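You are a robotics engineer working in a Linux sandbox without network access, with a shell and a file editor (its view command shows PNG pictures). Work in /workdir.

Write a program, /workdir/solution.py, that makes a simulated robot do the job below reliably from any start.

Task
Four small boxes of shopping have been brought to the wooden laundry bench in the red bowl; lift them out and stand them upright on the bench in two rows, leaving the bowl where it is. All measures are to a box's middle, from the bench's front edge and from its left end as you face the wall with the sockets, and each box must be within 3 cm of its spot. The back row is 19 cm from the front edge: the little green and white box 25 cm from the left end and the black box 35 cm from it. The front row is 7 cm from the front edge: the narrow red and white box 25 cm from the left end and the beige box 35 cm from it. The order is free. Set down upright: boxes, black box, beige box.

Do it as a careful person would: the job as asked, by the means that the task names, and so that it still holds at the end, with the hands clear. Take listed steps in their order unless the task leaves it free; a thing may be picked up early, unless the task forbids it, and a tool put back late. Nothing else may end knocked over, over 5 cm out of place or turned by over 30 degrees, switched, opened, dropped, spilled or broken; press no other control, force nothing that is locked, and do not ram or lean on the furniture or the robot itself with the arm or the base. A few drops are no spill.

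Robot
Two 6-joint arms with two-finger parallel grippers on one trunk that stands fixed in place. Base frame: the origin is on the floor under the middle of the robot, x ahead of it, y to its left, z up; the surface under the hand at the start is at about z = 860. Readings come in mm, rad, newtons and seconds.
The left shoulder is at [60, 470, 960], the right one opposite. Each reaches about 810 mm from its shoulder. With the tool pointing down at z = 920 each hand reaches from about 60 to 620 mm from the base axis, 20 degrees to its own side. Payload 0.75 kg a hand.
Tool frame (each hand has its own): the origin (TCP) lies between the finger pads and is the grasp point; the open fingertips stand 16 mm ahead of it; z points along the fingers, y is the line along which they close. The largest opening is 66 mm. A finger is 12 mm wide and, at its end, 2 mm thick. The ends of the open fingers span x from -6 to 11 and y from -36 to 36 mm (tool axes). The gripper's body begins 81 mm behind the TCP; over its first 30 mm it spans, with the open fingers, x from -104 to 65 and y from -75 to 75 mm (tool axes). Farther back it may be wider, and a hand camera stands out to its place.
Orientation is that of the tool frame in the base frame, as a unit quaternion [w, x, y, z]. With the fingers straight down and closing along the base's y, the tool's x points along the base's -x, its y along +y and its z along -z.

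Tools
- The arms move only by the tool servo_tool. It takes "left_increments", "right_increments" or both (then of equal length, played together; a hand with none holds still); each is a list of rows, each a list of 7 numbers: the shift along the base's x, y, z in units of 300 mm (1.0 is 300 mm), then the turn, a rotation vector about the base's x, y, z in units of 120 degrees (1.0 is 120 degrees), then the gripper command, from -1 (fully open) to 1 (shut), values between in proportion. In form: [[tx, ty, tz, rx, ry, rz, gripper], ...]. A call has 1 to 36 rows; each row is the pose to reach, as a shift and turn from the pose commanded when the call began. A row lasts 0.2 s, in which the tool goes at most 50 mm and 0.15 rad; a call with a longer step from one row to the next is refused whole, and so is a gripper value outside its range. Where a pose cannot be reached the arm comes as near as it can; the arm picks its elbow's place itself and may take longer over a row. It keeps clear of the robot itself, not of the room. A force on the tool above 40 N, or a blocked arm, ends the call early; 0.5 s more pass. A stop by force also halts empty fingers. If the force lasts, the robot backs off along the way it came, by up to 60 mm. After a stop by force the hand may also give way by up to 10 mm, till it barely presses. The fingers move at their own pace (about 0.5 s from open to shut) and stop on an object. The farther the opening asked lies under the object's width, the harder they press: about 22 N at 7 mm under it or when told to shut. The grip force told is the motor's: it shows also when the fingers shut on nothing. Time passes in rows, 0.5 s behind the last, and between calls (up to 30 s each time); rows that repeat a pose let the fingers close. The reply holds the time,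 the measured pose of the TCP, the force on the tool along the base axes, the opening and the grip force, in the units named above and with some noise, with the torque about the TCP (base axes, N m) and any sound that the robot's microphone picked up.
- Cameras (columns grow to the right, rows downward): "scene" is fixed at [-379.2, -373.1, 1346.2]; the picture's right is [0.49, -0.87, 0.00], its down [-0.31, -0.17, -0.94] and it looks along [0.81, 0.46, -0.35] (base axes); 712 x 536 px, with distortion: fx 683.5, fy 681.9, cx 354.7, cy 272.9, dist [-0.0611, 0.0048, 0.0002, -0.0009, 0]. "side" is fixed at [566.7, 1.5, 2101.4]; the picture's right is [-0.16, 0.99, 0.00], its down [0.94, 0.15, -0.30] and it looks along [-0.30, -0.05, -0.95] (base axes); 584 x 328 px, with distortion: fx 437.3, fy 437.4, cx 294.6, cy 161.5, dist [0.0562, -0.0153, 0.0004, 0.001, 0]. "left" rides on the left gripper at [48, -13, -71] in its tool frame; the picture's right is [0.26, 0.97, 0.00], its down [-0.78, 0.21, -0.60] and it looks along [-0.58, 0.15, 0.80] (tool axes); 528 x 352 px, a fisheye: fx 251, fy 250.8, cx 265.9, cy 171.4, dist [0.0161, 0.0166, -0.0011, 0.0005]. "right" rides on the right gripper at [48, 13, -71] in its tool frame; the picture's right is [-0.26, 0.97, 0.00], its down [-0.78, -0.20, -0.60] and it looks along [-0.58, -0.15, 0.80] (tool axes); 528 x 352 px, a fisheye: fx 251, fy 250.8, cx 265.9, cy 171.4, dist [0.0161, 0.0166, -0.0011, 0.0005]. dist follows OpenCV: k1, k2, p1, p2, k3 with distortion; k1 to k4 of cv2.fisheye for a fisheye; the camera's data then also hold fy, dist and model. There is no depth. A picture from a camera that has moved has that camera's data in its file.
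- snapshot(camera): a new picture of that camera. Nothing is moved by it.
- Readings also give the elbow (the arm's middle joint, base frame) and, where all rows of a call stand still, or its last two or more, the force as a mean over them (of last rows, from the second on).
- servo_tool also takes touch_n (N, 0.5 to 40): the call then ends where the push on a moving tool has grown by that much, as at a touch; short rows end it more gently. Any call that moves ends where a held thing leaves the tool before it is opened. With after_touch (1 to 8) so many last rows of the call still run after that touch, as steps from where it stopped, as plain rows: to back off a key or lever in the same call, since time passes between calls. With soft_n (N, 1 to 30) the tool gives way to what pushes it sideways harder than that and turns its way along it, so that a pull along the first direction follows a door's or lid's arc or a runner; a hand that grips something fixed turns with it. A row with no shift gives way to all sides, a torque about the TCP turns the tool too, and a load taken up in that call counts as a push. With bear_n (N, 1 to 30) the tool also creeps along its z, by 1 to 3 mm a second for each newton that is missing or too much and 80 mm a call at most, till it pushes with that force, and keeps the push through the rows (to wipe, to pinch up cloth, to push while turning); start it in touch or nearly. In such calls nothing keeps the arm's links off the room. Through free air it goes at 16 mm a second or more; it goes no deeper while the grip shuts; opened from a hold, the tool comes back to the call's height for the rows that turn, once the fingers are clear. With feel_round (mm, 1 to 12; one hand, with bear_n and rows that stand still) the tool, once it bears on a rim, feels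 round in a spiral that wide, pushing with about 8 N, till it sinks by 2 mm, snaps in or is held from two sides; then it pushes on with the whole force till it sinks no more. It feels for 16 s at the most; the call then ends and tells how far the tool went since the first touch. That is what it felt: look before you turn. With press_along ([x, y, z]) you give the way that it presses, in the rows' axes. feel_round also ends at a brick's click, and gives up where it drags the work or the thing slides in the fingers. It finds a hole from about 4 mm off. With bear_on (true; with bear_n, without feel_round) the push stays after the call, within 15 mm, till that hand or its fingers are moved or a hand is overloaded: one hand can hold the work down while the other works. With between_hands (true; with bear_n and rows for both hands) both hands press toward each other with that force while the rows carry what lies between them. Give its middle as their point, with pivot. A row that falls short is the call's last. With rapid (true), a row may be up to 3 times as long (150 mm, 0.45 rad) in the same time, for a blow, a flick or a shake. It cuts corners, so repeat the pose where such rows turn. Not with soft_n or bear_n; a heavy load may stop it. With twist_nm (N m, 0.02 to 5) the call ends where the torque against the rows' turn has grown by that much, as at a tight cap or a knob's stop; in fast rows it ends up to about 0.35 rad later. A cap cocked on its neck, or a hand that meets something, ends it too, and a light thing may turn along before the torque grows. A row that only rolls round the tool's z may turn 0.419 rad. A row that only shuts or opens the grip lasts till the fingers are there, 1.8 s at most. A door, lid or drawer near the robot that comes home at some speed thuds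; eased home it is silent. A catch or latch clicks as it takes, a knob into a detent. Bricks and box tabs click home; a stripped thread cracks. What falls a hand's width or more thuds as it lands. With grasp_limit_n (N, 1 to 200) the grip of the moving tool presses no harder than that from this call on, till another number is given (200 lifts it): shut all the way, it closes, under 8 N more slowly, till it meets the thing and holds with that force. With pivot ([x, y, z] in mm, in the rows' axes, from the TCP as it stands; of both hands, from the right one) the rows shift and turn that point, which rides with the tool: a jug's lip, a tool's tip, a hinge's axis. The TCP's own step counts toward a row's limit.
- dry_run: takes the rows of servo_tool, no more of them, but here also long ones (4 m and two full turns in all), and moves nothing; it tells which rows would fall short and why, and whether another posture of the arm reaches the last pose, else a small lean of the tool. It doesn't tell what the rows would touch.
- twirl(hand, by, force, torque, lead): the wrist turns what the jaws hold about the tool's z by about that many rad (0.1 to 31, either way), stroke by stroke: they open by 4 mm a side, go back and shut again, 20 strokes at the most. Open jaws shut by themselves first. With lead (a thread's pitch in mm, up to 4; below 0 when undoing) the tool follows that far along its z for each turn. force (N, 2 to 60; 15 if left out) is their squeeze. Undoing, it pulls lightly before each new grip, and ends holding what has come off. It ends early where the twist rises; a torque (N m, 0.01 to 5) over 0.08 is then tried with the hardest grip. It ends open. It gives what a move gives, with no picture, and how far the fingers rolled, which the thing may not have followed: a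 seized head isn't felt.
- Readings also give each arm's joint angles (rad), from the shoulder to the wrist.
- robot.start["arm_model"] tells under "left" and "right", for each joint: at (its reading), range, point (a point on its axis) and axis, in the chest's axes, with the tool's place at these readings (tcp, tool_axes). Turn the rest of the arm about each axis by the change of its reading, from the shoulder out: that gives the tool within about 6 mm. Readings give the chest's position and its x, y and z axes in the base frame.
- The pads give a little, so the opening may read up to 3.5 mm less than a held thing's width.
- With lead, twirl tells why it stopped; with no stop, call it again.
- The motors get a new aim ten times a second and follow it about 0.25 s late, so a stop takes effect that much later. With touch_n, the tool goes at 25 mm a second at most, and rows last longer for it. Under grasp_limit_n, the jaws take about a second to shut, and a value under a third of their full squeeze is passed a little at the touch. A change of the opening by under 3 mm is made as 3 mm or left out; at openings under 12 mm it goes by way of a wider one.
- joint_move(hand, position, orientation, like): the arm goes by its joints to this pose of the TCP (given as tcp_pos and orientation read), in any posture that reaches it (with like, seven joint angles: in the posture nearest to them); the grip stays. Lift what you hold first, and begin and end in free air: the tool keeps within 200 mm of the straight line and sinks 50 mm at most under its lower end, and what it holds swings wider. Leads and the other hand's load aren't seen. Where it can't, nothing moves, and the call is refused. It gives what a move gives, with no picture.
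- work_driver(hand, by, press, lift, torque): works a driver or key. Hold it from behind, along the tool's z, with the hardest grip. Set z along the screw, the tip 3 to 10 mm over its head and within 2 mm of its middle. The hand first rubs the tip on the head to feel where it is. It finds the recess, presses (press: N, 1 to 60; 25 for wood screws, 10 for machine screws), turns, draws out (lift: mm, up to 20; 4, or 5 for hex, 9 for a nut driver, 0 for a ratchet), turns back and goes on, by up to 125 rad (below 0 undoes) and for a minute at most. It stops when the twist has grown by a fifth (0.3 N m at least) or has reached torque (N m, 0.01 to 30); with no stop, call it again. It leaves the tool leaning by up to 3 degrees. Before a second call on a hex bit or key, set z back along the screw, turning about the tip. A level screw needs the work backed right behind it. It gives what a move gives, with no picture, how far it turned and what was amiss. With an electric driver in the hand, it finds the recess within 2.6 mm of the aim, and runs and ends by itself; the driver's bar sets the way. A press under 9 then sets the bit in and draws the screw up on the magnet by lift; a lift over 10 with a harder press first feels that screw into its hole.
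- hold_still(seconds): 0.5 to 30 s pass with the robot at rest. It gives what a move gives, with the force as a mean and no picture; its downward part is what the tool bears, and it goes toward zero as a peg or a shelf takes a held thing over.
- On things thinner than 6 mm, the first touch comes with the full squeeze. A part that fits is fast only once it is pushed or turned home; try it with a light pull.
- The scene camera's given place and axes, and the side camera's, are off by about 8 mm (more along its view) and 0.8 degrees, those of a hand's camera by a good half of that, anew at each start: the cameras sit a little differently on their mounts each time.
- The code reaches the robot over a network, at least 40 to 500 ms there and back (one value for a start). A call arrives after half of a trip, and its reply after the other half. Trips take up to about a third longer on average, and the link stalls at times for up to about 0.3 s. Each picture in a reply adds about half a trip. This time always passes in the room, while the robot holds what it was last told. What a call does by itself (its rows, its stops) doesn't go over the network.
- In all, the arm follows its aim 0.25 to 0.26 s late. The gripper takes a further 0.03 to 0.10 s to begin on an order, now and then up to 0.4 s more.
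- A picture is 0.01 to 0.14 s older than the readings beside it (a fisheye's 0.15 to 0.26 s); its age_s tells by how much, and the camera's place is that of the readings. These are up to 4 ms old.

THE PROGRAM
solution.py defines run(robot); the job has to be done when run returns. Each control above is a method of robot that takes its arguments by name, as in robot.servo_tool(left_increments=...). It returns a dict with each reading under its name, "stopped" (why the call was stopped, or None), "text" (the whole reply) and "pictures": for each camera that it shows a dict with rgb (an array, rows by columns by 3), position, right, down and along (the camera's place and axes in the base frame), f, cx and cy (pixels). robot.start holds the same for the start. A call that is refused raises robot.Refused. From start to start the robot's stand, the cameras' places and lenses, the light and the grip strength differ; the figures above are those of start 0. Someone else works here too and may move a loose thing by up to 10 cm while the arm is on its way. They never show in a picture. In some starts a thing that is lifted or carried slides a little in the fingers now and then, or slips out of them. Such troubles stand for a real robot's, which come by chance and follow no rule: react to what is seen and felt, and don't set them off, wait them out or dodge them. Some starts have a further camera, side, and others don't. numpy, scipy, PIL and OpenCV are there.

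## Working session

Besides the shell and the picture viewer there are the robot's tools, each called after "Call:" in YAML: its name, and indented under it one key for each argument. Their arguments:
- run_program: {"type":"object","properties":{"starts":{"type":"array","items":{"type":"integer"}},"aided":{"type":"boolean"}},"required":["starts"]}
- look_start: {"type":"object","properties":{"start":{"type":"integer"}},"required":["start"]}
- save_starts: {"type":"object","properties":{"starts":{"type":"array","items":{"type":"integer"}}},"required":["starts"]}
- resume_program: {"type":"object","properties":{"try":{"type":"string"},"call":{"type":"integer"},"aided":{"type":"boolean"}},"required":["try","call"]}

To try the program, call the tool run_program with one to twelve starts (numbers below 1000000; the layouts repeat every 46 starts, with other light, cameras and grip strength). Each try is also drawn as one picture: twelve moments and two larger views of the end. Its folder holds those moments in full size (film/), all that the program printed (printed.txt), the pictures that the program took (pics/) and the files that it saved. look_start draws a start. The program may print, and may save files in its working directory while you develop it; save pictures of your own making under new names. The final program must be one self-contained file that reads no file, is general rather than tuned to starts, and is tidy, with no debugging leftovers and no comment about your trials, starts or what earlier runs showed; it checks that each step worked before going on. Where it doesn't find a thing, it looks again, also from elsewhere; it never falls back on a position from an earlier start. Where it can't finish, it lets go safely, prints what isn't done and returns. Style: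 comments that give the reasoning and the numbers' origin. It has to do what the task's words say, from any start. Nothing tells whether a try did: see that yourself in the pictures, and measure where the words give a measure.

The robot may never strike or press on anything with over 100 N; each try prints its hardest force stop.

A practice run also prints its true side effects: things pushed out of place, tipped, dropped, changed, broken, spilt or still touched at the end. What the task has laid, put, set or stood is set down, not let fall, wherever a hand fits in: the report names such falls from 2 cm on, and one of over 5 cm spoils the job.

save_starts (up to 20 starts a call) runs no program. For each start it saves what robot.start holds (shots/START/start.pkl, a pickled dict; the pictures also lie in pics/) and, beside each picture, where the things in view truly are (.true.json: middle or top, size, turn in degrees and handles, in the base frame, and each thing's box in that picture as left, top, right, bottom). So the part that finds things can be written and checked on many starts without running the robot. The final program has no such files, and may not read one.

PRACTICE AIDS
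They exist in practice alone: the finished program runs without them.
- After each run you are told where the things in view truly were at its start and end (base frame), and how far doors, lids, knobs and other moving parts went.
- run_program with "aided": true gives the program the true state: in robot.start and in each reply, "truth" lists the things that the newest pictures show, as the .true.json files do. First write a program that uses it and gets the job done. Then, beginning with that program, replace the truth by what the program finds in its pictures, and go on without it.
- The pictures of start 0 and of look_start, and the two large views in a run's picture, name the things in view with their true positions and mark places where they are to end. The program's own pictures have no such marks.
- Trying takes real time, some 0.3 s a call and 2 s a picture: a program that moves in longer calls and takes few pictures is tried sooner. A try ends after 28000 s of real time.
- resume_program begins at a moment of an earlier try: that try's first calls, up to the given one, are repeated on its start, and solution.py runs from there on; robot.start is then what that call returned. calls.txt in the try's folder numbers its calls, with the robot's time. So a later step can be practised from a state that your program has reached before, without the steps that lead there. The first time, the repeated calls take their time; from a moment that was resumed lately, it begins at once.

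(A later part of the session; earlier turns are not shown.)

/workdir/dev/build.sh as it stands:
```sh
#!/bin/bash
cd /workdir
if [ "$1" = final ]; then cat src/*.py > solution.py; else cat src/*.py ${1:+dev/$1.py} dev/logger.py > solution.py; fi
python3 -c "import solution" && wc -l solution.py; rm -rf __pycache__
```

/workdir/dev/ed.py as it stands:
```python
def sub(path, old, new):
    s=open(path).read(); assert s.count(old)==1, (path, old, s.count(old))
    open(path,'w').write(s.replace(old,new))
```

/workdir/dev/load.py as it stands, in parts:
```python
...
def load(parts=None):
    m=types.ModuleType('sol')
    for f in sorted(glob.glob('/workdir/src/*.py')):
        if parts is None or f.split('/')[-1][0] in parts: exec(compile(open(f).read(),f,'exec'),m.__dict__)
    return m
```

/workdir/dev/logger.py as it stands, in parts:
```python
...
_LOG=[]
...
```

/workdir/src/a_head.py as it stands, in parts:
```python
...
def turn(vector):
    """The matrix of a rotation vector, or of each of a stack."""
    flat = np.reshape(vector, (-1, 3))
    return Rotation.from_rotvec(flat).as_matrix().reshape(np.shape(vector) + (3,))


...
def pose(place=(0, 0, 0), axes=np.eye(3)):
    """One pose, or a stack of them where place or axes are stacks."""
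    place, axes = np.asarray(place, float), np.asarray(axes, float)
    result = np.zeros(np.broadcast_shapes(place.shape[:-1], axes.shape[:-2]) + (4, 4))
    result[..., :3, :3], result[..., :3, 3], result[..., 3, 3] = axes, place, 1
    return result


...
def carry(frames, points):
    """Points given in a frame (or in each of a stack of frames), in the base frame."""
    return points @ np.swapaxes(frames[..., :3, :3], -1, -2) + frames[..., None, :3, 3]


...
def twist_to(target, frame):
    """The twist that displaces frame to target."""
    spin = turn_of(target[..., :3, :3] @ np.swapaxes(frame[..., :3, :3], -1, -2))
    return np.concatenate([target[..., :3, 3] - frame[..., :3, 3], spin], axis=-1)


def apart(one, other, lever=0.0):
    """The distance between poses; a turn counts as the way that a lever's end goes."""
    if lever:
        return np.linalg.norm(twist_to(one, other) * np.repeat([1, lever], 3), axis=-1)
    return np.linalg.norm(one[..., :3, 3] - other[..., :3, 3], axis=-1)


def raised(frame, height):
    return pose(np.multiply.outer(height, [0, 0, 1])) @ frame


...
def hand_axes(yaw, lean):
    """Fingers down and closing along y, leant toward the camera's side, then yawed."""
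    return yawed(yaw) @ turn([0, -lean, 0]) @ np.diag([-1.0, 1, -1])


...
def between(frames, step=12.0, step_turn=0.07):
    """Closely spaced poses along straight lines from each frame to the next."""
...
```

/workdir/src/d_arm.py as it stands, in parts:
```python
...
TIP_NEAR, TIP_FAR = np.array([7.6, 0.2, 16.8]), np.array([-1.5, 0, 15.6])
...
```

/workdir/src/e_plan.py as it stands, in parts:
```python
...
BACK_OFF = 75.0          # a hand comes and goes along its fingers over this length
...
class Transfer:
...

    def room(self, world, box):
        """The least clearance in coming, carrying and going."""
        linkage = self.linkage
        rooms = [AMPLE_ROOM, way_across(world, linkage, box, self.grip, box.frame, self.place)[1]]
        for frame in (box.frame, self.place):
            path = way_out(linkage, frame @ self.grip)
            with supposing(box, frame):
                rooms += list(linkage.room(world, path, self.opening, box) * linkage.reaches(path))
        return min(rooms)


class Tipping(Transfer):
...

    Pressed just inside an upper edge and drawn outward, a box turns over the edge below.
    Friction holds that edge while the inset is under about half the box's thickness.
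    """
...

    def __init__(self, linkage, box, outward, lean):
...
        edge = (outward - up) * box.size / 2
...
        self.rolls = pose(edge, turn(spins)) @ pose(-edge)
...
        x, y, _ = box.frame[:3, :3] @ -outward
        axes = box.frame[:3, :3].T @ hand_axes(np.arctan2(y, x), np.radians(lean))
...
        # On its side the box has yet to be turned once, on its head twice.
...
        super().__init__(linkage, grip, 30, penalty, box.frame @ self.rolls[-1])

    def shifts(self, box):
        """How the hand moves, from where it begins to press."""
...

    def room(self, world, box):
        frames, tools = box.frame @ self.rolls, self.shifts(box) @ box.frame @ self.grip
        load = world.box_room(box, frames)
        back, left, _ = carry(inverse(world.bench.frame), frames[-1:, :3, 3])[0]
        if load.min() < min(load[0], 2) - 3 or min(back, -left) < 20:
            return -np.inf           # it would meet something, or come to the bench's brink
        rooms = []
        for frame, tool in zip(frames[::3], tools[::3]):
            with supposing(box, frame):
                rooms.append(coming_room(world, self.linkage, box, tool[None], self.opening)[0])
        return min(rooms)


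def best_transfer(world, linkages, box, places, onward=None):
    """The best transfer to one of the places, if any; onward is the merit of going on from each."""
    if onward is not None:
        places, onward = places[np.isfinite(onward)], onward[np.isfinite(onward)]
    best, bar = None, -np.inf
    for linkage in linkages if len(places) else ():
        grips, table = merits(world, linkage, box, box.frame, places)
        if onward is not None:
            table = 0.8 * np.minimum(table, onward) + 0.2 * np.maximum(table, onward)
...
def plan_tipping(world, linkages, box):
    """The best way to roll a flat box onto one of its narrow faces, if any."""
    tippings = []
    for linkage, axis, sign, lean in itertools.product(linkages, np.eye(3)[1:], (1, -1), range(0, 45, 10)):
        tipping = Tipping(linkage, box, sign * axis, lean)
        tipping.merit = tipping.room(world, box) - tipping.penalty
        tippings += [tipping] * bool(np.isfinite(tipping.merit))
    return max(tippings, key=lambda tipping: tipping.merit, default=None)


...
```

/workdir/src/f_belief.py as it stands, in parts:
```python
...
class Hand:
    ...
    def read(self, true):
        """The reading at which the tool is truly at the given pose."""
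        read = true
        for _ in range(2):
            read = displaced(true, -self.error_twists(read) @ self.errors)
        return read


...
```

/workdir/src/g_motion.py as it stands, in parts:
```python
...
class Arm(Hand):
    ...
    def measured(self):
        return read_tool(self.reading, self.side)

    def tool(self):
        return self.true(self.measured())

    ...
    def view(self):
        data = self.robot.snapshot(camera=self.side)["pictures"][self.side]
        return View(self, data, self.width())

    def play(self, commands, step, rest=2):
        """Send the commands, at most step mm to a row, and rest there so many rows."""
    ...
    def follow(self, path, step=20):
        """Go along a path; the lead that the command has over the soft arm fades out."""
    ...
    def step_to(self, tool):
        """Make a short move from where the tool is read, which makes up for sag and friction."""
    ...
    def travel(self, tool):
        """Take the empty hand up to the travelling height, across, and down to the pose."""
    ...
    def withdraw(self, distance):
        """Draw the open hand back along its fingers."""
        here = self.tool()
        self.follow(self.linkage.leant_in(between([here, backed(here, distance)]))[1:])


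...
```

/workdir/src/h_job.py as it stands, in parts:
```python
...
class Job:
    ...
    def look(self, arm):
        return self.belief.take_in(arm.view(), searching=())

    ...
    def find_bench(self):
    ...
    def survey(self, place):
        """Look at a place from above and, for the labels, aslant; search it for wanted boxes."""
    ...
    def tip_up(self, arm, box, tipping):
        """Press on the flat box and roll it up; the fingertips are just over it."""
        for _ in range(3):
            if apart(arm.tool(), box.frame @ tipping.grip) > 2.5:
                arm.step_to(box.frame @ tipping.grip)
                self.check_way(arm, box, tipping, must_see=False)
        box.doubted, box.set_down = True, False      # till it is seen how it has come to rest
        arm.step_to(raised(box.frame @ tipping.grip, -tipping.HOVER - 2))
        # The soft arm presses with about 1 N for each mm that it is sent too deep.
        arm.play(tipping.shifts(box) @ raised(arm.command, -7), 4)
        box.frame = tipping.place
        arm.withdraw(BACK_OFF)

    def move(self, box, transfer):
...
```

```bash
cd /workdir; export OMP_NUM_THREADS=1; python3 - <<'EOF'
import pickle,numpy as np
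np.set_printoptions(precision=2,suppress=True,linewidth=200)
L=pickle.load(open('runs/016_start51/log.pkl','rb'))
idx=[i for i,e in enumerate(L) if e[0]=='servo_tool' and e[2].get('stopped')]
print(idx)
for i0 in (idx[0],):
  for e in L[i0-16:i0+4]:
    if e[0]=='servo_tool':
        r=e[2]; k=e[1]; inc=np.array(k.get('left_increments',[[0]*7]))
        t=[x for x in r.get('truth',[]) if 'plasters' in x['name']]
        print('servo',len(inc),inc[-1,:3]*300,'tcp',r['left_tcp_pos'],'F',r['left_wrist_force'],'q',r['left_joint angles'],r['stopped'] and r['stopped'][:40])
    elif e[0]=='snapshot':
        t=[x for x in e[2].get('truth',[]) if 'plasters' in x['name']]
        print('snap',t and (t[0]['centre'],t[0]['yaw'],t[0].get('foot_top_z')))
    elif e[1]=='step': print('  step miss',e[2]['miss'],'lead',e[2]['lead'])
    elif e[1]=='look': print('  look',e[2]['seen'],e[2]['frames']['beige'][:3,3],'tool',e[2]['tool'][:3,3],e[2]['tool'][:3,2])
EOF
```

```text
[74, 112, 150, 188, 226, 264, 302, 340, 378, 416, 454]
servo 4 [  8.36   0.54 -16.98] tcp [273.0, 207.6, 970.2] F [-0.6, -2.1, 6.4] q [1.133, -0.182, 0.0, 2.162, -0.524, 0.96, 1.384] None
  step miss [ 0.72  0.15 -0.74 -0.    0.    0.  ] lead [ 1.55  0.62 -6.45  0.01  0.01  0.  ]
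servo 4 [ 5.42 -0.11 -9.57] tcp [278.0, 207.2, 960.5] F [-1.6, -0.6, 6.4] q [1.115, -0.159, 0.0, 2.175, -0.529, 0.922, 1.386] None
  step miss [-0.44 -0.28 -0.19 -0.    0.   -0.  ] lead [ 1.97  0.91 -6.32  0.01  0.01  0.01]
snap ([341.0, 211.0, 875.0], 0.0, [860.0, 890.0])
  look ['beige'] [338.1  212.42 875.  ] tool [281.18 211.48 960.98] [ 0.5   0.   -0.87]
servo 4 [  8.29   0.5  -13.36] tcp [287.4, 207.5, 946.9] F [-1.6, -1.7, 7.0] q [1.091, -0.124, 0.0, 2.192, -0.555, 0.866, 1.4] None
  step miss [ 1.1  -0.22 -0.25  0.   -0.   -0.  ] lead [ 0.85  1.11 -6.08  0.01  0.01  0.01]
servo 4 [  8.11   0.31 -15.19] tcp [295.1, 207.2, 931.7] F [-0.7, -1.4, 6.9] q [1.068, -0.086, 0.0, 2.206, -0.579, 0.81, 1.424] None
  step miss [-0.37 -0.65  0.03 -0.   -0.    0.  ] lead [ 1.27  1.72 -6.07  0.01  0.01  0.01]
servo 4 [  9.63   0.73 -15.43] tcp [304.0, 208.5, 917.0] F [-2.0, -1.3, 6.9] q [1.038, -0.045, 0.0, 2.22, -0.604, 0.754, 1.436] None
  step miss [-0.7   0.55  0.75 -0.   -0.    0.  ] lead [ 2.    1.15 -6.8   0.01  0.01  0.01]
snap ([341.0, 211.0, 875.0], 0.0, [860.0, 890.0])
  look ['beige'] [338.04 212.33 875.  ] tool [307.03 212.6  917.27] [ 0.5   0.   -0.87]
servo 4 [  0.19  -0.56 -10.93] tcp [305.2, 207.2, 908.2] F [-1.3, -2.1, 11.7] q [1.038, -0.023, 0.0, 2.231, -0.632, 0.723, 1.471] None
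  step miss [ 1.05 -0.79  2.14 -0.   -0.01 -0.  ] lead [ 0.99  1.89 -8.92  0.01  0.02  0.01]
servo 22 [-36.    -0.22 -31.  ] tcp [286.5, 206.1, 905.3] F [-2.4, 3.6, 3.1] q [1.126, -0.045, 0.0, 2.297, -0.761, 0.721, 1.649] stopped in row 19 (left hand): the force
servo 7 [0. 0. 0.] tcp [286.7, 205.9, 905.6] F [-1.6, 2.2, 1.1] q [1.126, -0.047, 0.0, 2.295, -0.759, 0.721, 1.648] None
servo 9 [-42.56   1.1   61.66] tcp [243.8, 208.1, 959.1] F [1.8, -0.3, -8.8] q [1.265, -0.206, 0.0, 2.25, -0.63, 0.965, 1.573] None
```

```bash
cd /workdir; export OMP_NUM_THREADS=1; python3 - <<'EOF'
import sys; sys.path.insert(0,'dev')
from ed import sub
P='src/e_plan.py'
s=open(P).read()
a=s.index('class Tipping'); b=s.index('def best_transfer')
s=s[:a]+'''class Tipping(Transfer):
    """Rolls up a box that lies on a labelled face, and is too wide there for the fingers.

    Pressed just inside an upper edge and drawn outward, a box turns over the edge below.
    Friction holds that edge while the inset is under about half the box's thickness.
    """
    HOVER = 8.0          # the grip is a pose so far over the one that presses

    def __init__(self, linkage, box, outward, lean):
        up, angles = np.array([np.sign(box.frame[2, 0]), 0, 0]), np.arange(0, 91, 10)
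        edge = (outward - up) * box.size / 2
        spins = np.multiply.outer(np.radians(angles), np.cross(up, outward))
        self.rolls = pose(edge, turn(spins)) @ pose(-edge)
        # The hand leans outward, out of the rising box's way, with both fingertips at the edge.
        x, y, _ = box.frame[:3, :3] @ -outward
        axes = box.frame[:3, :3].T @ hand_axes(np.arctan2(y, x), np.radians(lean))
        corners = (outward + up) * box.size / 2 - np.outer(lean / 5 + np.array([0, 12]), outward)
        grip = pose(corners[0] + self.HOVER * up - axes @ TIP_NEAR, axes)
        # A fingertip, 12 mm wide, bears on its lower corner till the box has turned by as
        # much as the hand leans, and then on the other.  Friction makes the arm trail by 6 mm.
        lower, other = np.swapaxes(np.diff(carry(self.rolls, corners), axis=0), 0, 1)
        steps = np.where(angles[1:, None] <= lean, lower, other)
        self.way = np.cumsum([0 * up, steps[0] + 6 * outward, *steps[1:]], axis=0)
        # On its side the box has yet to be turned once, on its head twice.
        penalty = 6 * (1 + outward[2]) + (lean - 30) ** 2 * 0.015
        super().__init__(linkage, grip, 30, penalty, box.frame @ self.rolls[-1])

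    def shifts(self, box):
        """How the hand moves, from where it begins to press."""
        return pose(self.way @ box.frame[:3, :3].T)

'''+s[s.index('    def room(self, world, box):\n        frames, tools'):]
open(P,'w').write(s)
EOF
cat > dev/exp5.py <<'EOF'


# ---- development: tip a flat box up and push it flat again, by several edges and leans
NAMES={'black':'black dye box','red':'laces box','green':'floss box','beige':'plasters box'}
def truth(robot,name):
    return {t['name']:t for t in robot.snapshot(camera='scene')['truth']}.get(NAMES[name],{})
def run(robot):
    st=robot.start; st.setdefault('pictures',{})
    for s in ('left','right'): st['pictures'][s]=robot.snapshot(camera=s)['pictures'][s]
    tr={t['name']:t for t in robot.snapshot(camera='scene')['truth']}
    name=[n for n in ('beige','black') if tr[NAMES[n]]['tilt']>45][0]
    job=Job(robot); w=job.world; job.find_bench(); arm=job.left
    w.bowl.frame=pose((360,tr['washing up bowl']['centre'][1],860))
    box={b.name:b for b in w.boxes}[name]; w.boxes=[box]; w.things=[w.bowl,w.bench,box]
    for kind,lean in CASES:
        t=truth(robot,name); box.frame=None; job.survey(np.array(t['centre']))
        if box.frame is None or abs(box.frame[2,0])<.9: print('not flat',t); break
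        opts=[Tipping(arm.linkage,box,s*np.eye(3)[kind],lean) for s in (1,-1)]
        T=max(opts,key=lambda o:o.room(w,box))
        if T.room(w,box)<6: print(kind,lean,'no room'); continue
        out=T.shifts(box)[-1,:3,3]*[1,1,0]; out/=np.linalg.norm(out); n0=len(_LOG)
        job.move(box,T); t2=truth(robot,name)
        F=[np.linalg.norm(e[2]['left_wrist_force']) for e in _LOG[n0:] if e[0]=='servo_tool']
        print('edge',kind,'lean',lean,'out',out.round(1),t['centre'],t['yaw'],'->',t2['centre'],t2['yaw'],t2.get('foot_top_z'),'F %.0f'%max(F))
        if t2['centre'][2]>860+box.size[0]/2+5:
            top=np.array(t2['centre'],float); top[2]=2*top[2]-860-12
            axes=hand_axes(np.arctan2(-out[1],-out[0]),0.4)
            A=pose(top+out*(box.size[0]/2+15)-axes@TIP_FAR,axes)
            arm.opening=30; arm.travel(raised(A,40)); arm.step_to(A); arm.step_to(A)
            arm.follow(between([arm.tool(),pose(-out*(box.size[0]+22))@A],5)[1:],5); arm.withdraw(60)
CASES=[(1,30),(2,30),(1,40),(1,20),(2,20),(1,10),(2,40),(1,0),(2,10),(1,30)]
EOF
dev/build.sh exp5
```

```text
1747 solution.py
```

Call:
resume_program:
  try: "013_start51"
  call: 73
  aided: true

```text
start 51: the program ran to its end; ended at 794 s after 237 calls; force stops 0; side effects: plasters box tipped; picture: runs/017_start51/film.png
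truly, at the start (base frame, mm): laces box middle [315.0, -110.0, 924.0], turned -90.0 degrees; laundry bench top [441.0, -520.0, 860.0], turned -90.0 degrees; floss box middle [405.0, -110.0, 899.0], turned -90.0 degrees; black dye box middle [405.0, -200.0, 914.0], turned -90.0 degrees; plasters box middle [315.0, -200.0, 914.0], turned -90.0 degrees; washing up bowl middle [360.0, -200.0, 935.0], turned 0.0 degrees; mouth guard middle [530.0, -170.0, 865.0], turned -90.0 degrees; comb middle [520.0, 20.0, 862.0], turned -90.0 degrees; folded glasses middle [570.0, 240.0, 881.0], turned -90.0 degrees; wristwatch middle [620.0, 70.0, 865.0], turned -90.0 degrees; laundry bench left top drawer middle [399.0, 75.0, 659.0], slid to 0.0 (shut 0.0, open 390.0); rechargeable battery middle [580.0, -430.0, 885.0], turned -90.0 degrees
truly, at the end (base frame, mm): laces box middle [315.0, -110.0, 924.0], turned -90.0 degrees; laundry bench top [441.0, -520.0, 860.0], turned -90.0 degrees; floss box middle [405.0, -110.0, 899.0], turned -90.0 degrees; black dye box middle [405.0, -200.0, 914.0], turned -90.0 degrees; plasters box middle [372.0, 176.0, 875.0], turned -2.0 degrees; washing up bowl middle [360.0, -200.0, 935.0], turned 0.0 degrees; folded glasses middle [570.0, 240.0, 881.0], turned -90.0 degrees; comb middle [520.0, 20.0, 862.0], turned -90.0 degrees; laundry bench left top drawer middle [399.0, 75.0, 659.0], slid to 0.0 (shut 0.0, open 390.0); rechargeable battery middle [565.0, -390.0, 885.0], turned -90.0 degrees; rechargeable battery middle [580.0, -430.0, 885.0], turned -90.0 degrees; rechargeable battery middle [580.0, -350.0, 885.0], turned -90.0 degrees; handkerchief middle [554.0, -565.0, 861.0], its own corners [[469.0, -476.0, 862.0], [465.0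, -639.0, 862.0], [629.0, -649.0, 861.0], [634.0, -484.0, 862.0]], 100% lying open; wristwatch middle [620.0, 70.0, 865.0], turned -90.0 degrees; mouth guard middle [530.0, -170.0, 865.0], turned -90.0 degrees; electric toothbrush head middle [676.0, -625.0, 1065.0], turned to -0.0 degrees (shut 0.0, open 360.0)
truly, parts that move: laundry bench left top drawer slides from 0 (shut) to 390 (open) mm: 0 at the start, 0 to 0 on the way, 0 at the end; ultrasonic cleaner start button slides from 0 (shut) to 3 (open) mm: -0 at the start, -0 to -0 on the way, -0 at the end; electric toothbrush head turns from 0 (shut) to 360 (open) degrees: -0 at the start, -0 to -0 on the way, -0 at the end; bathroom door handle turns from 0 (shut) to 40 (open) degrees: -0 at the start, -0 to -0 on the way, -0 at the end
edge 1 lean 30 out [-1.  0. -0.] [341.0, 211.0, 875.0] 0.0 -> [342.0, 210.0, 875.0] 0.0 [860.0, 890.0] F 12
edge 2 lean 30 out [ 0.  1. -0.] [342.0, 210.0, 875.0] 0.0 -> [345.0, 205.0, 875.0] 1.0 [860.0, 890.0] F 12
edge 1 lean 40 out [-1. -0. -0.] [345.0, 205.0, 875.0] 1.0 -> [351.0, 203.0, 875.0] 1.0 [860.0, 890.0] F 12
edge 1 lean 20 out [-1. -0. -0.] [351.0, 203.0, 875.0] 1.0 -> [353.0, 203.0, 875.0] 0.0 [860.0, 890.0] F 13
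edge 2 lean 20 out [-0.  1. -0.] [353.0, 203.0, 875.0] 0.0 -> [353.0, 192.0, 875.0] 1.0 [860.0, 890.0] F 14
edge 1 lean 10 out [-1. -0. -0.] [353.0, 192.0, 875.0] 1.0 -> [362.0, 193.0, 875.0] 1.0 [860.0, 890.0] F 14
edge 2 lean 40 out [-0.  1. -0.] [362.0, 193.0, 875.0] 1.0 -> [364.0, 189.0, 875.0] 1.0 [860.0, 890.0] F 14
edge 1 lean 0 out [-1. -0. -0.] [364.0, 189.0, 875.0] 1.0 -> [367.0, 188.0, 875.0] -1.0 [860.0, 890.0] F 16
edge 2 lean 10 out [ 0.  1. -0.] [367.0, 188.0, 875.0] -1.0 -> [367.0, 177.0, 875.0] -1.0 [860.0, 890.0] F 15
edge 1 lean 30 out [-1.  0. -0.] [367.0, 177.0, 875.0] -1.0 -> [372.0, 176.0, 875.0] -2.0 [860.0, 890.0] F 13
```

```bash
cd /workdir; python3 - <<'EOF'
s=open('dev/exp5.py').read()
s=s.replace("CASES=[(1,30),(2,30),(1,40),(1,20),(2,20),(1,10),(2,40),(1,0),(2,10),(1,30)]","CASES=[(1,30),(1,40),(1,10)]")
s+='''
def _trace(self,arm,box,tipping):
    robot=arm.robot
    for _ in range(3):
        if apart(arm.tool(),box.frame@tipping.grip)>2.5: arm.step_to(box.frame@tipping.grip); self.look(arm)
    arm.step_to(raised(box.frame@tipping.grip,-tipping.HOVER-2))
    out=tipping.shifts(box)[-1,:3,3]*[1,1,0]; out/=np.linalg.norm(out)
    a=np.abs(box.frame[:3,:3].T@out)@box.size/2; h=box.size[0]
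    piv=box.frame[:3,3]@out+a; t0=truth(robot,box.name); tp=np.array(t0['centre'])@out+a
    print('estimate - truth along out %.1f'%(piv-tp))
    for C in tipping.shifts(box)@raised(arm.command,-7):
        arm.play([C],4); t=truth(robot,box.name); z=t['centre'][2]-860
        th=np.arcsin(min(z/np.hypot(a,h/2),1))-np.arctan2(h/2,a)
        slip=np.array(t['centre'])@out+a*np.cos(th)-h/2*np.sin(th)-tp
        tip=carry(arm.tool(),TIP_NEAR[None])[0]; lead=twist_to(arm.command,arm.measured())[:3]; F=np.array(arm.reading['left_wrist_force'])
        print('  theta %3.0f pivot %5.1f tip %5.1f %5.1f lead %5.1f %5.1f F %5.1f %5.1f'%(np.degrees(th),slip,tip@out-piv,tip[2]-860,lead@out,lead[2],F@out,F[2]))
    arm.view(); arm.withdraw(BACK_OFF)
Job.tip_up=_trace
'''
open('dev/exp6.py','w').write(s)
EOF
dev/build.sh exp6
```

```text
1765 solution.py
```

Call:
resume_program:
  try: "013_start51"
  call: 73
  aided: true

```text
start 51: the program ran to its end; ended at 431 s after 140 calls; force stops 0; side effects: plasters box tipped; picture: runs/018_start51/film.png
truly, at the start (base frame, mm): laces box middle [315.0, -110.0, 924.0], turned -90.0 degrees; laundry bench top [441.0, -520.0, 860.0], turned -90.0 degrees; floss box middle [405.0, -110.0, 899.0], turned -90.0 degrees; black dye box middle [405.0, -200.0, 914.0], turned -90.0 degrees; plasters box middle [315.0, -200.0, 914.0], turned -90.0 degrees; washing up bowl middle [360.0, -200.0, 935.0], turned 0.0 degrees; mouth guard middle [530.0, -170.0, 865.0], turned -90.0 degrees; comb middle [520.0, 20.0, 862.0], turned -90.0 degrees; folded glasses middle [570.0, 240.0, 881.0], turned -90.0 degrees; wristwatch middle [620.0, 70.0, 865.0], turned -90.0 degrees; laundry bench left top drawer middle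 [399.0, 75.0, 659.0], slid to 0.0 (shut 0.0, open 390.0); rechargeable battery middle [580.0, -430.0, 885.0], turned -90.0 degrees
truly, at the end (base frame, mm): laces box middle [315.0, -110.0, 924.0], turned -90.0 degrees; laundry bench top [441.0, -520.0, 860.0], turned -90.0 degrees; floss box middle [405.0, -110.0, 899.0], turned -90.0 degrees; black dye box middle [405.0, -200.0, 914.0], turned -90.0 degrees; plasters box middle [358.0, 204.0, 875.0], turned -2.0 degrees; washing up bowl middle [360.0, -200.0, 935.0], turned 0.0 degrees; folded glasses middle [570.0, 240.0, 881.0], turned -90.0 degrees; comb middle [520.0, 20.0, 862.0], turned -90.0 degrees; rechargeable battery middle [565.0, -390.0, 885.0], turned -90.0 degrees; laundry bench left top drawer middle [399.0, 75.0, 659.0], slid to 0.0 (shut 0.0, open 390.0); rechargeable battery middle [580.0, -430.0, 885.0], turned -90.0 degrees; rechargeable battery middle [580.0, -350.0, 885.0], turned -90.0 degrees; handkerchief middle [554.0, -565.0, 861.0], its own corners [[469.0, -476.0, 862.0], [465.0, -639.0, 862.0], [629.0, -649.0, 861.0], [634.0, -484.0, 862.0]], 100% lying open; wristwatch middle [620.0, 70.0, 865.0], turned -90.0 degrees; sponge middle [642.0, 321.0, 876.0]; mouth guard middle [530.0, -170.0, 865.0], turned -90.0 degrees
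truly, parts that move: laundry bench left top drawer slides from 0 (shut) to 390 (open) mm: 0 at the start, 0 to 0 on the way, 0 at the end; ultrasonic cleaner start button slides from 0 (shut) to 3 (open) mm: -0 at the start, -0 to -0 on the way, -0 at the end; electric toothbrush head turns from 0 (shut) to 360 (open) degrees: -0 at the start, -0 to -0 on the way, -0 at the end; bathroom door handle turns from 0 (shut) to 40 (open) degrees: -0 at the start, -0 to -0 on the way, -0 at the end
.0 tip  -9.6  29.4 lead   1.3 -14.8 F   2.9  22.1
  theta   8 pivot  -1.6 tip  -4.7  30.6 lead   7.2 -15.2 F  -9.1  16.7
  theta  22 pivot  -1.2 tip   2.4  30.7 lead   5.2 -15.6 F  -4.4  19.4
  theta  31 pivot  -0.9 tip   7.6  29.8 lead   5.0 -15.8 F  -3.3  19.7
  theta   0 pivot  -2.0 tip  18.4  19.9 lead   0.5  -6.3 F  -1.1   6.2
  theta   0 pivot  -2.0 tip  24.2  17.2 lead   0.5  -5.0 F  -2.1   4.3
  theta   0 pivot  -2.0 tip  30.2  14.1 lead  -0.1  -4.2 F  -2.9   2.9
  theta   0 pivot  -2.0 tip  35.2  12.0 lead  -0.2  -5.4 F  -2.6   3.7
  theta   0 pivot  -2.0 tip  39.1   9.7 lead   0.0  -7.2 F  -0.8   6.6
  theta   0 pivot  -2.0 tip  42.5   4.4 lead   0.1  -6.8 F  -0.4   7.8
edge 1 lean 30 out [-1.  0. -0.] [341.0, 211.0, 875.0] 0.0 -> [343.0, 209.0, 875.0] -1.0 [860.0, 890.0] F 22
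estimate - truth along out 4.1
  theta   0 pivot  -3.0 tip -11.3  29.9 lead  -0.0 -14.9 F   6.5  19.5
  theta   7 pivot  -2.0 tip  -7.0  31.1 lead   6.6 -14.8 F  -8.6  14.9
  theta  20 pivot  -2.2 tip  -0.5  31.3 lead   5.4 -15.0 F  -5.7  16.8
  theta  34 pivot  -1.4 tip   7.5  29.6 lead   2.7 -14.2 F   1.3  16.8
  theta  44 pivot  -3.0 tip  11.0  28.4 lead   4.0 -14.7 F  -1.2  18.0
  theta   0 pivot  -5.1 tip  21.4  18.5 lead   0.1  -6.2 F  -1.9   3.1
  theta   0 pivot  -5.1 tip  28.1  15.6 lead  -0.9  -5.4 F  -1.9   3.3
  theta   0 pivot  -5.1 tip  33.1  13.1 lead  -0.7  -6.0 F  -2.7   4.9
  theta   0 pivot  -5.1 tip  37.8   9.2 lead  -0.8  -6.2 F  -2.0   5.5
  theta   0 pivot  -5.1 tip  41.3   4.7 lead  -0.5  -6.5 F  -2.1   4.9
edge 1 lean 40 out [-1.  0. -0.] [343.0, 209.0, 875.0] -1.0 -> [349.0, 205.0, 875.0] -1.0 [860.0, 890.0] F 21
estimate - truth along out 4.8
  theta   0 pivot  -1.0 tip  -3.4  29.1 lead  -1.9 -15.2 F   2.7  26.8
  theta   5 pivot  -0.5 tip  -0.6  29.7 lead   5.9 -16.0 F  -7.8  23.2
  theta  12 pivot   0.0 tip   3.3  29.8 lead   7.5 -15.1 F -11.0  19.7
  theta  22 pivot  -0.2 tip   9.2  30.3 lead   7.2 -15.6 F  -8.0  20.6
  theta  44 pivot  -1.0 tip  20.1  29.1 lead   2.0 -15.3 F  -0.7  20.5
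  theta   0 pivot  -8.0 tip  28.7  17.1 lead  -0.8  -5.0 F  -3.2   6.1
  theta   0 pivot  -8.0 tip  33.5  14.1 lead  -0.7  -4.8 F  -3.1   5.0
  theta   0 pivot  -8.0 tip  38.5   9.1 lead  -1.4  -3.4 F  -4.3   4.0
  theta   0 pivot  -8.0 tip  42.3   5.5 lead  -1.6  -4.2 F  -3.3   4.8
  theta   0 pivot  -8.0 tip  44.4   2.4 lead  -0.8  -6.2 F  -2.0   6.0
edge 1 lean 10 out [-1.  0. -0.] [349.0, 205.0, 875.0] -1.0 -> [358.0, 204.0, 875.0] -2.0 [860.0, 890.0] F 27
```

```bash
cd /workdir; python3 - <<'EOF'
s=open('dev/exp6.py').read()
s=s.replace("CASES=[(1,30),(1,40),(1,10)]","CASES=[(1,30)]")
s=s.replace("    for C in tipping.shifts(box)@raised(arm.command,-7):\n        arm.play([C],4);","    for k,C in enumerate(between(list(tipping.shifts(box)[:7]@raised(arm.command,-7)),2.5)):\n        arm.play([C],4); cv2.imwrite('h%02d.png'%k,robot.snapshot(camera='left')['pictures']['left']['rgb'][...,::-1]);")
open('dev/exp7.py','w').write(s)
EOF
dev/build.sh exp7
```

```text
1765 solution.py
```

Call:
resume_program:
  try: "013_start51"
  call: 73
  aided: true

```text
start 51: the program ran to its end; ended at 310 s after 97 calls; force stops 0; side effects: plasters box tipped; picture: runs/019_start51/film.png
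truly, at the start (base frame, mm): laces box middle [315.0, -110.0, 924.0], turned -90.0 degrees; laundry bench top [441.0, -520.0, 860.0], turned -90.0 degrees; floss box middle [405.0, -110.0, 899.0], turned -90.0 degrees; black dye box middle [405.0, -200.0, 914.0], turned -90.0 degrees; plasters box middle [315.0, -200.0, 914.0], turned -90.0 degrees; washing up bowl middle [360.0, -200.0, 935.0], turned 0.0 degrees; mouth guard middle [530.0, -170.0, 865.0], turned -90.0 degrees; comb middle [520.0, 20.0, 862.0], turned -90.0 degrees; folded glasses middle [570.0, 240.0, 881.0], turned -90.0 degrees; wristwatch middle [620.0, 70.0, 865.0], turned -90.0 degrees; laundry bench left top drawer middle [399.0, 75.0, 659.0], slid to 0.0 (shut 0.0, open 390.0); rechargeable battery middle [580.0, -430.0, 885.0], turned -90.0 degrees
truly, at the end (base frame, mm): laces box middle [315.0, -110.0, 924.0], turned -90.0 degrees; laundry bench top [441.0, -520.0, 860.0], turned -90.0 degrees; floss box middle [405.0, -110.0, 899.0], turned -90.0 degrees; black dye box middle [405.0, -200.0, 914.0], turned -90.0 degrees; plasters box middle [340.0, 207.0, 875.0], turned -1.0 degrees; washing up bowl middle [360.0, -200.0, 935.0], turned 0.0 degrees; folded glasses middle [570.0, 240.0, 881.0], turned -90.0 degrees; rechargeable battery middle [565.0, -390.0, 885.0], turned -90.0 degrees; rechargeable battery middle [580.0, -430.0, 885.0], turned -90.0 degrees; comb middle [520.0, 20.0, 862.0], turned -90.0 degrees; rechargeable battery middle [580.0, -350.0, 885.0], turned -90.0 degrees; laundry bench left top drawer middle [399.0, 75.0, 659.0], slid to 0.0 (shut 0.0, open 390.0); handkerchief middle [554.0, -565.0, 861.0], its own corners [[469.0, -476.0, 862.0], [465.0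, -639.0, 862.0], [629.0, -649.0, 861.0], [634.0, -484.0, 862.0]], 100% lying open; mouth guard middle [530.0, -170.0, 865.0], turned -90.0 degrees; electric toothbrush head middle [676.0, -625.0, 1065.0], turned to -0.0 degrees (shut 0.0, open 360.0); wristwatch middle [620.0, 70.0, 865.0], turned -90.0 degrees
truly, parts that move: laundry bench left top drawer slides from 0 (shut) to 390 (open) mm: 0 at the start, 0 to 0 on the way, 0 at the end; ultrasonic cleaner start button slides from 0 (shut) to 3 (open) mm: -0 at the start, -0 to -0 on the way, -0 at the end; electric toothbrush head turns from 0 (shut) to 360 (open) degrees: -0 at the start, -0 to -0 on the way, -0 at the end; bathroom door handle turns from 0 (shut) to 40 (open) degrees: -0 at the start, -0 to -0 on the way, -0 at the end
estimate - truth along out 2.9
  theta   0 pivot  -1.0 tip  -9.7  29.6 lead   1.5 -14.5 F   3.6  19.9
  theta   0 pivot  -2.0 tip  -9.9  29.6 lead   4.0 -14.4 F  -2.3  17.5
  theta   0 pivot  -2.0 tip  -9.9  29.7 lead   6.0 -14.3 F  -5.9  15.9
  theta   0 pivot  -1.0 tip  -9.2  29.8 lead   7.4 -14.2 F -11.0  14.3
  theta   2 pivot   0.5 tip  -7.2  29.8 lead   7.6 -14.1 F -10.4  13.6
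  theta   3 pivot   1.0 tip  -5.3  30.4 lead   7.9 -14.5 F -11.1  15.3
  theta   7 pivot   2.0 tip  -3.0  30.4 lead   7.3 -14.6 F  -9.0  15.1
  theta   8 pivot   2.4 tip  -0.9  30.6 lead   7.0 -14.9 F  -8.4  16.1
  theta  12 pivot   3.1 tip   1.0  30.8 lead   6.7 -15.2 F  -7.6  16.5
  theta  16 pivot   3.5 tip   3.4  30.8 lead   6.0 -15.5 F  -6.4  18.6
  theta  20 pivot   2.8 tip   5.4  30.9 lead   5.6 -16.0 F  -5.2  19.1
  theta  24 pivot   2.8 tip   7.2  30.5 lead   5.5 -16.1 F  -4.0  18.9
  theta  31 pivot   2.1 tip  10.8  29.9 lead   3.9 -15.5 F  -1.4  18.8
  theta  31 pivot   3.1 tip  11.6  29.9 lead   5.1 -15.6 F  -5.4  17.2
  theta  34 pivot   2.6 tip  12.9  29.8 lead   5.7 -15.7 F  -5.3  17.7
  theta  40 pivot   2.1 tip  15.8  29.6 lead   4.7 -15.9 F  -4.0  17.3
  theta   0 pivot   0.9 tip  21.8  20.6 lead   1.0  -7.4 F  -1.6   4.0
  theta   0 pivot   0.9 tip  24.8  18.9 lead  -0.0  -6.2 F  -2.5   3.7
  theta   0 pivot   0.9 tip  26.4  17.5 lead   0.2  -5.5 F  -1.8   4.3
  theta   0 pivot   0.9 tip  28.8  16.9 lead  -0.4  -5.7 F  -2.1   5.1
  theta   0 pivot   0.9 tip  30.3  15.8 lead  -0.0  -5.4 F  -2.5   4.2
edge 1 lean 30 out [-1.  0. -0.] [341.0, 211.0, 875.0] 0.0 -> [340.0, 207.0, 875.0] -1.0 [860.0, 890.0] F 20
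```

```bash
cd /workdir; ls runs/019_start51 | head -40 | tr '\n' ' '; python3 - <<'EOF'
import cv2,numpy as np,glob
fs=sorted(glob.glob('runs/019_start51/**/h??.png',recursive=True))
ims=[cv2.resize(cv2.imread(fs[k])[90:290,130:400],None,fx=1.6,fy=1.6,interpolation=cv2.INTER_CUBIC) for k in (0,8,11,13,15,16)]
cv2.imwrite('view/a.png',np.vstack([np.hstack(ims[:3]),np.hstack(ims[3:])]))
EOF
```

```text
calls.txt film film.png h00.png h01.png h02.png h03.png h04.png h05.png h06.png h07.png h08.png h09.png h10.png h11.png h12.png h13.png h14.png h15.png h16.png h17.png h18.png h19.png h20.png log.pkl pics printed.txt solution.py 
```

View /workdir/view/a.png

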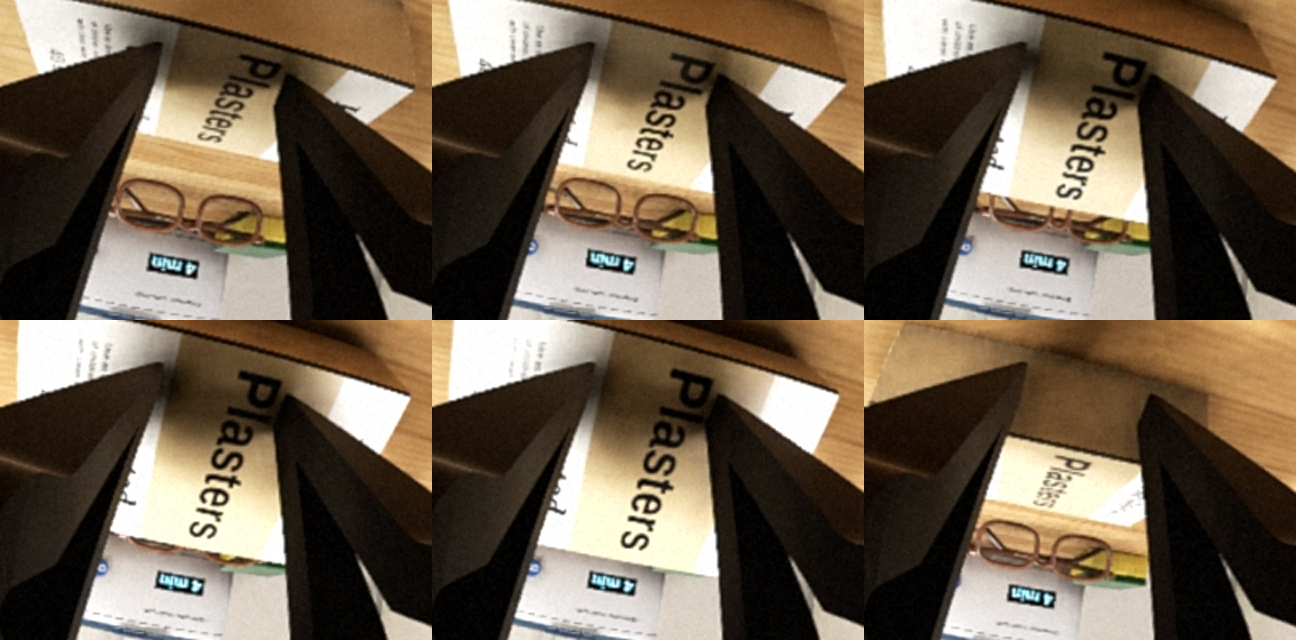

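```bash
cd /workdir; export OMP_NUM_THREADS=1; python3 - <<'EOF'
import sys; sys.path.insert(0,'dev')
from ed import sub
P='src/e_plan.py'
s=open(P).read()
a=s.index('class Tipping')
s=s[:a]+'''class Tipping(Transfer):
    """Rolls up a box that lies on a labelled face, and is too wide there for the fingers.

    Pressed just inside an upper edge and drawn outward, a box turns over the edge below.
    Friction holds it, there and at the fingers, while the inset is under a third of its thickness.
    """
    HOVER = 8.0          # the grip is a pose so far over the one that presses

    def __init__(self, linkage, box, outward, lean):
        up = np.array([np.sign(box.frame[2, 0]), 0, 0])
        edge = (outward - up) * box.size / 2
        spins = np.multiply.outer(np.radians(range(0, 91, 10)), np.cross(up, outward))
        self.rolls = pose(edge, turn(spins)) @ pose(-edge)
        # Both fingertips stand across the edge and bear on their inner corners once the box
        # has begun to turn.  The hand leans a little outward, out of the rising box's way.
        x, y, _ = box.frame[:3, :3] @ -outward
        axes = box.frame[:3, :3].T @ hand_axes(np.arctan2(y, x), np.radians(lean))
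        pressed = (outward + up) * box.size / 2 - outward * box.size[0] * INSET
        grip = pose(pressed + self.HOVER * up - axes @ TIP_FAR, axes)
        # The arm's own friction makes it trail by some 5 mm.
        self.way = carry(self.rolls, pressed[None])[:, 0] - pressed
        self.way[1:] += 5 * outward
        # On its side the box has yet to be turned once, on its head twice.
        penalty = 6 * (1 + outward[2]) + abs(lean - 10) / 3
        super().__init__(linkage, grip, 30, penalty, box.frame @ self.rolls[-1])

    def shifts(self, box):
        """How the hand moves, from where it begins to press."""
        return pose(self.way @ box.frame[:3, :3].T)

'''+s[s.index('    def room(self, world, box):\n        frames, tools'):]
s=s.replace("class Tipping(Transfer):","INSET = 1 / 6\n\n\nclass Tipping(Transfer):")
open(P,'w').write(s)
sub(P,'range(0, 45, 10)','(0, 5, 10, 15)')
sub('src/h_job.py','raised(arm.command, -7), 4)','raised(arm.command, -5), 4)')
s=open('dev/exp5.py').read()
s=s.replace("CASES=[(1,30),(2,30),(1,40),(1,20),(2,20),(1,10),(2,40),(1,0),(2,10),(1,30)]","CASES=[(1,10),(2,10),(1,0),(1,15),(2,0),(2,15),(1,10),(2,10)]")
open('dev/exp5.py','w').write(s)
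EOF
dev/build.sh exp5
```

```text
1749 solution.py
```

Call:
resume_program:
  try: "013_start51"
  call: 73
  aided: true

```text
start 51: the program ran to its end; ended at 691 s after 195 calls; force stops 0; side effects: plasters box tipped; picture: runs/020_start51/film.png
truly, at the start (base frame, mm): laces box middle [315.0, -110.0, 924.0], turned -90.0 degrees; laundry bench top [441.0, -520.0, 860.0], turned -90.0 degrees; floss box middle [405.0, -110.0, 899.0], turned -90.0 degrees; black dye box middle [405.0, -200.0, 914.0], turned -90.0 degrees; plasters box middle [315.0, -200.0, 914.0], turned -90.0 degrees; washing up bowl middle [360.0, -200.0, 935.0], turned 0.0 degrees; mouth guard middle [530.0, -170.0, 865.0], turned -90.0 degrees; comb middle [520.0, 20.0, 862.0], turned -90.0 degrees; folded glasses middle [570.0, 240.0, 881.0], turned -90.0 degrees; wristwatch middle [620.0, 70.0, 865.0], turned -90.0 degrees; laundry bench left top drawer middle [399.0, 75.0, 659.0], slid to 0.0 (shut 0.0, open 390.0); rechargeable battery middle [580.0, -430.0, 885.0], turned -90.0 degrees
truly, at the end (base frame, mm): laces box middle [315.0, -110.0, 924.0], turned -90.0 degrees; laundry bench top [441.0, -520.0, 860.0], turned -90.0 degrees; floss box middle [405.0, -110.0, 899.0], turned -90.0 degrees; black dye box middle [405.0, -200.0, 914.0], turned -90.0 degrees; plasters box middle [390.0, 188.0, 875.0], turned -1.0 degrees; comb middle [520.0, 20.0, 862.0], turned -90.0 degrees; folded glasses middle [570.0, 240.0, 881.0], turned -90.0 degrees; wristwatch middle [620.0, 70.0, 865.0], turned -90.0 degrees; washing up bowl middle [360.0, -200.0, 935.0], turned 0.0 degrees; laundry bench left top drawer middle [399.0, 75.0, 659.0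], slid to 0.0 (shut 0.0, open 390.0); mouth guard middle [530.0, -170.0, 865.0], turned -90.0 degrees; ultrasonic cleaner start button middle [712.0, 150.0, 915.0], slid to -0.0 (shut 0.0, open 3.0); rechargeable battery middle [565.0, -390.0, 885.0], turned -90.0 degrees; rechargeable battery middle [580.0, -430.0, 885.0], turned -90.0 degrees; sponge middle [642.0, 321.0, 876.0]; rechargeable battery middle [580.0, -350.0, 885.0], turned -90.0 degrees
truly, parts that move: laundry bench left top drawer slides from 0 (shut) to 390 (open) mm: 0 at the start, 0 to 0 on the way, 0 at the end; ultrasonic cleaner start button slides from 0 (shut) to 3 (open) mm: -0 at the start, -0 to -0 on the way, -0 at the end; electric toothbrush head turns from 0 (shut) to 360 (open) degrees: -0 at the start, -0 to -0 on the way, -0 at the end; bathroom door handle turns from 0 (shut) to 40 (open) degrees: -0 at the start, -0 to -0 on the way, -0 at the end; ultrasonic cleaner lid turns from 0 (shut) to 100 (open) degrees: -0 at the start, -0 to -0 on the way, -0 at the end
edge 1 lean 10 out [-1.  0. -0.] [341.0, 211.0, 875.0] 0.0 -> [353.0, 210.0, 875.0] -3.0 [860.0, 890.0] F 23
edge 2 lean 10 out [ 0.1  1.  -0. ] [353.0, 210.0, 875.0] -3.0 -> [354.0, 197.0, 875.0] -1.0 [860.0, 890.0] F 20
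edge 1 lean 0 out [-1.  0. -0.] [354.0, 197.0, 875.0] -1.0 -> [364.0, 196.0, 875.0] -1.0 [860.0, 890.0] F 20
edge 1 lean 15 out [-1.  0. -0.] [364.0, 196.0, 875.0] -1.0 -> [326.0, 197.0, 895.0] -1.0 [860.0, 930.0] F 23
edge 2 lean 0 out [ 0.  1. -0.] [378.0, 196.0, 875.0] -1.0 -> [379.0, 191.0, 875.0] -1.0 [860.0, 890.0] F 17
edge 2 lean 15 out [ 0.  1. -0.] [379.0, 191.0, 875.0] -1.0 -> [378.0, 179.0, 875.0] -1.0 [860.0, 890.0] F 20
edge 1 lean 10 out [-1.  0. -0.] [378.0, 179.0, 875.0] -1.0 -> [390.0, 179.0, 875.0] -1.0 [860.0, 890.0] F 19
edge 2 lean 10 out [-0. -1. -0.] [390.0, 179.0, 875.0] -1.0 -> [390.0, 188.0, 875.0] -1.0 [860.0, 890.0] F 26
```

```bash
cd /workdir; export OMP_NUM_THREADS=1; python3 - <<'EOF'
import sys; sys.path.insert(0,'dev')
from ed import sub
P='src/e_plan.py'
sub(P,'''        # The arm's own friction makes it trail by some 5 mm.
        self.way = carry(self.rolls, pressed[None])[:, 0] - pressed
        self.way[1:] += 5 * outward
''','''        # They are drawn outward till the lower edge begins to slide back (the arm trails by
        # some 5 mm), and then go steeply down, which pushes the box past its balance.
        drawn = (DRAW * box.size[0] + 5) * outward
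        self.way = np.array([0 * up, drawn, drawn + (box.size[0] - 6) * (SLOPE * outward - up)])
''')
sub(P,'INSET = 1 / 6\n','INSET, DRAW, SLOPE = 1 / 6, 0.42, 0.4\n')
sub(P,'''        for frame, tool in zip(frames[::3], tools[::3]):''','''        for frame, tool in zip(frames[[0, 3, -1]], tools):''')
EOF
dev/build.sh exp5
```

```text
1750 solution.py
```

Call:
resume_program:
  try: "013_start51"
  call: 73
  aided: true

```text
start 51: the program ran to its end; ended at 699 s after 206 calls; force stops 5, the hardest at 46 N; side effects: plasters box tipped; picture: runs/021_start51/film.png
truly, at the start (base frame, mm): laces box middle [315.0, -110.0, 924.0], turned -90.0 degrees; laundry bench top [441.0, -520.0, 860.0], turned -90.0 degrees; floss box middle [405.0, -110.0, 899.0], turned -90.0 degrees; black dye box middle [405.0, -200.0, 914.0], turned -90.0 degrees; plasters box middle [315.0, -200.0, 914.0], turned -90.0 degrees; washing up bowl middle [360.0, -200.0, 935.0], turned 0.0 degrees; mouth guard middle [530.0, -170.0, 865.0], turned -90.0 degrees; comb middle [520.0, 20.0, 862.0], turned -90.0 degrees; folded glasses middle [570.0, 240.0, 881.0], turned -90.0 degrees; wristwatch middle [620.0, 70.0, 865.0], turned -90.0 degrees; laundry bench left top drawer middle [399.0, 75.0, 659.0], slid to 0.0 (shut 0.0, open 390.0); rechargeable battery middle [580.0, -430.0, 885.0], turned -90.0 degrees
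truly, at the end (base frame, mm): laces box middle [315.0, -110.0, 924.0], turned -90.0 degrees; laundry bench top [441.0, -520.0, 860.0], turned -90.0 degrees; floss box middle [405.0, -110.0, 899.0], turned -90.0 degrees; black dye box middle [405.0, -200.0, 914.0], turned -90.0 degrees; plasters box middle [352.0, 161.0, 874.0], turned -2.0 degrees; folded glasses middle [570.0, 240.0, 881.0], turned -90.0 degrees; washing up bowl middle [360.0, -200.0, 935.0], turned 0.0 degrees; comb middle [520.0, 20.0, 862.0], turned -90.0 degrees; sponge middle [642.0, 321.0, 876.0]; wristwatch middle [620.0, 70.0, 865.0], turned -90.0 degrees; rechargeable battery middle [565.0, -390.0, 885.0], turned -90.0 degrees; rechargeable battery middle [580.0, -430.0, 885.0], turned -90.0 degrees; rechargeable battery middle [580.0, -350.0, 885.0], turned -90.0 degrees; ultrasonic cleaner start button middle [712.0, 150.0, 915.0], slid to -0.0 (shut 0.0, open 3.0); handkerchief middle [554.0, -565.0, 861.0], its own corners [[469.0, -476.0, 862.0], [465.0, -639.0, 862.0], [629.0, -649.0, 861.0], [634.0, -484.0, 862.0]], 100% lying open; laundry bench left top drawer middle [399.0, 75.0, 659.0], slid to 0.0 (shut 0.0, open 390.0)
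truly, parts that move: laundry bench left top drawer slides from 0 (shut) to 390 (open) mm: 0 at the start, 0 to 0 on the way, 0 at the end; ultrasonic cleaner start button slides from 0 (shut) to 3 (open) mm: -0 at the start, -0 to -0 on the way, -0 at the end; electric toothbrush head turns from 0 (shut) to 360 (open) degrees: -0 at the start, -0 to -0 on the way, -0 at the end; bathroom door handle turns from 0 (shut) to 40 (open) degrees: -0 at the start, -0 to -0 on the way, -0 at the end
Trying again: the left arm was stopped in row 13 (left hand): the force on the tool passed its limit at 42 N (the readings are from after the stop); the commanded pose is now the measured one.
edge 1 lean 10 out [-1.  0. -0.] [341.0, 211.0, 875.0] 0.0 -> [338.0, 210.0, 874.0] 0.0 [859.0, 889.0] F 14
Trying again: the left arm was stopped in row 12 (left hand): the force on the tool passed its limit at 44 N (the readings are from after the stop); the commanded pose is now the measured one.
edge 2 lean 10 out [ 0.  1. -0.] [338.0, 210.0, 874.0] 0.0 -> [339.0, 217.0, 874.0] -1.0 [859.0, 889.0] F 21
Trying again: the left arm was stopped in row 11 (left hand): the force on the tool passed its limit at 46 N (the readings are from after the stop); the commanded pose is now the measured one.
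edge 1 lean 0 out [-1.  0. -0.] [339.0, 217.0, 874.0] -1.0 -> [353.0, 216.0, 874.0] -1.0 [859.0, 889.0] F 17
Trying again: the left arm was stopped in row 13 (left hand): the force on the tool passed its limit at 45 N (the readings are from after the stop); the commanded pose is now the measured one.
edge 1 lean 15 out [-1.  0. -0.] [353.0, 216.0, 874.0] -1.0 -> [351.0, 215.0, 874.0] -1.0 [859.0, 889.0] F 18
edge 2 lean 0 out [ 0.  1. -0.] [351.0, 215.0, 874.0] -1.0 -> [351.0, 199.0, 874.0] -1.0 [859.0, 889.0] F 19
edge 2 lean 15 out [ 0.  1. -0.] [351.0, 199.0, 874.0] -1.0 -> [354.0, 245.0, 910.0] -1.0 [860.0, 960.0] F 22
Trying again: the left arm was stopped in row 13 (left hand): the force on the tool passed its limit at 42 N (the readings are from after the stop); the commanded pose is now the measured one.
edge 1 lean 10 out [-1.  0. -0.] [352.0, 179.0, 874.0] -1.0 -> [352.0, 177.0, 874.0] -1.0 [859.0, 889.0] F 18
edge 2 lean 10 out [ 0.  1. -0.] [352.0, 177.0, 874.0] -1.0 -> [355.0, 226.0, 910.0] -2.0 [860.0, 960.0] F 22
```

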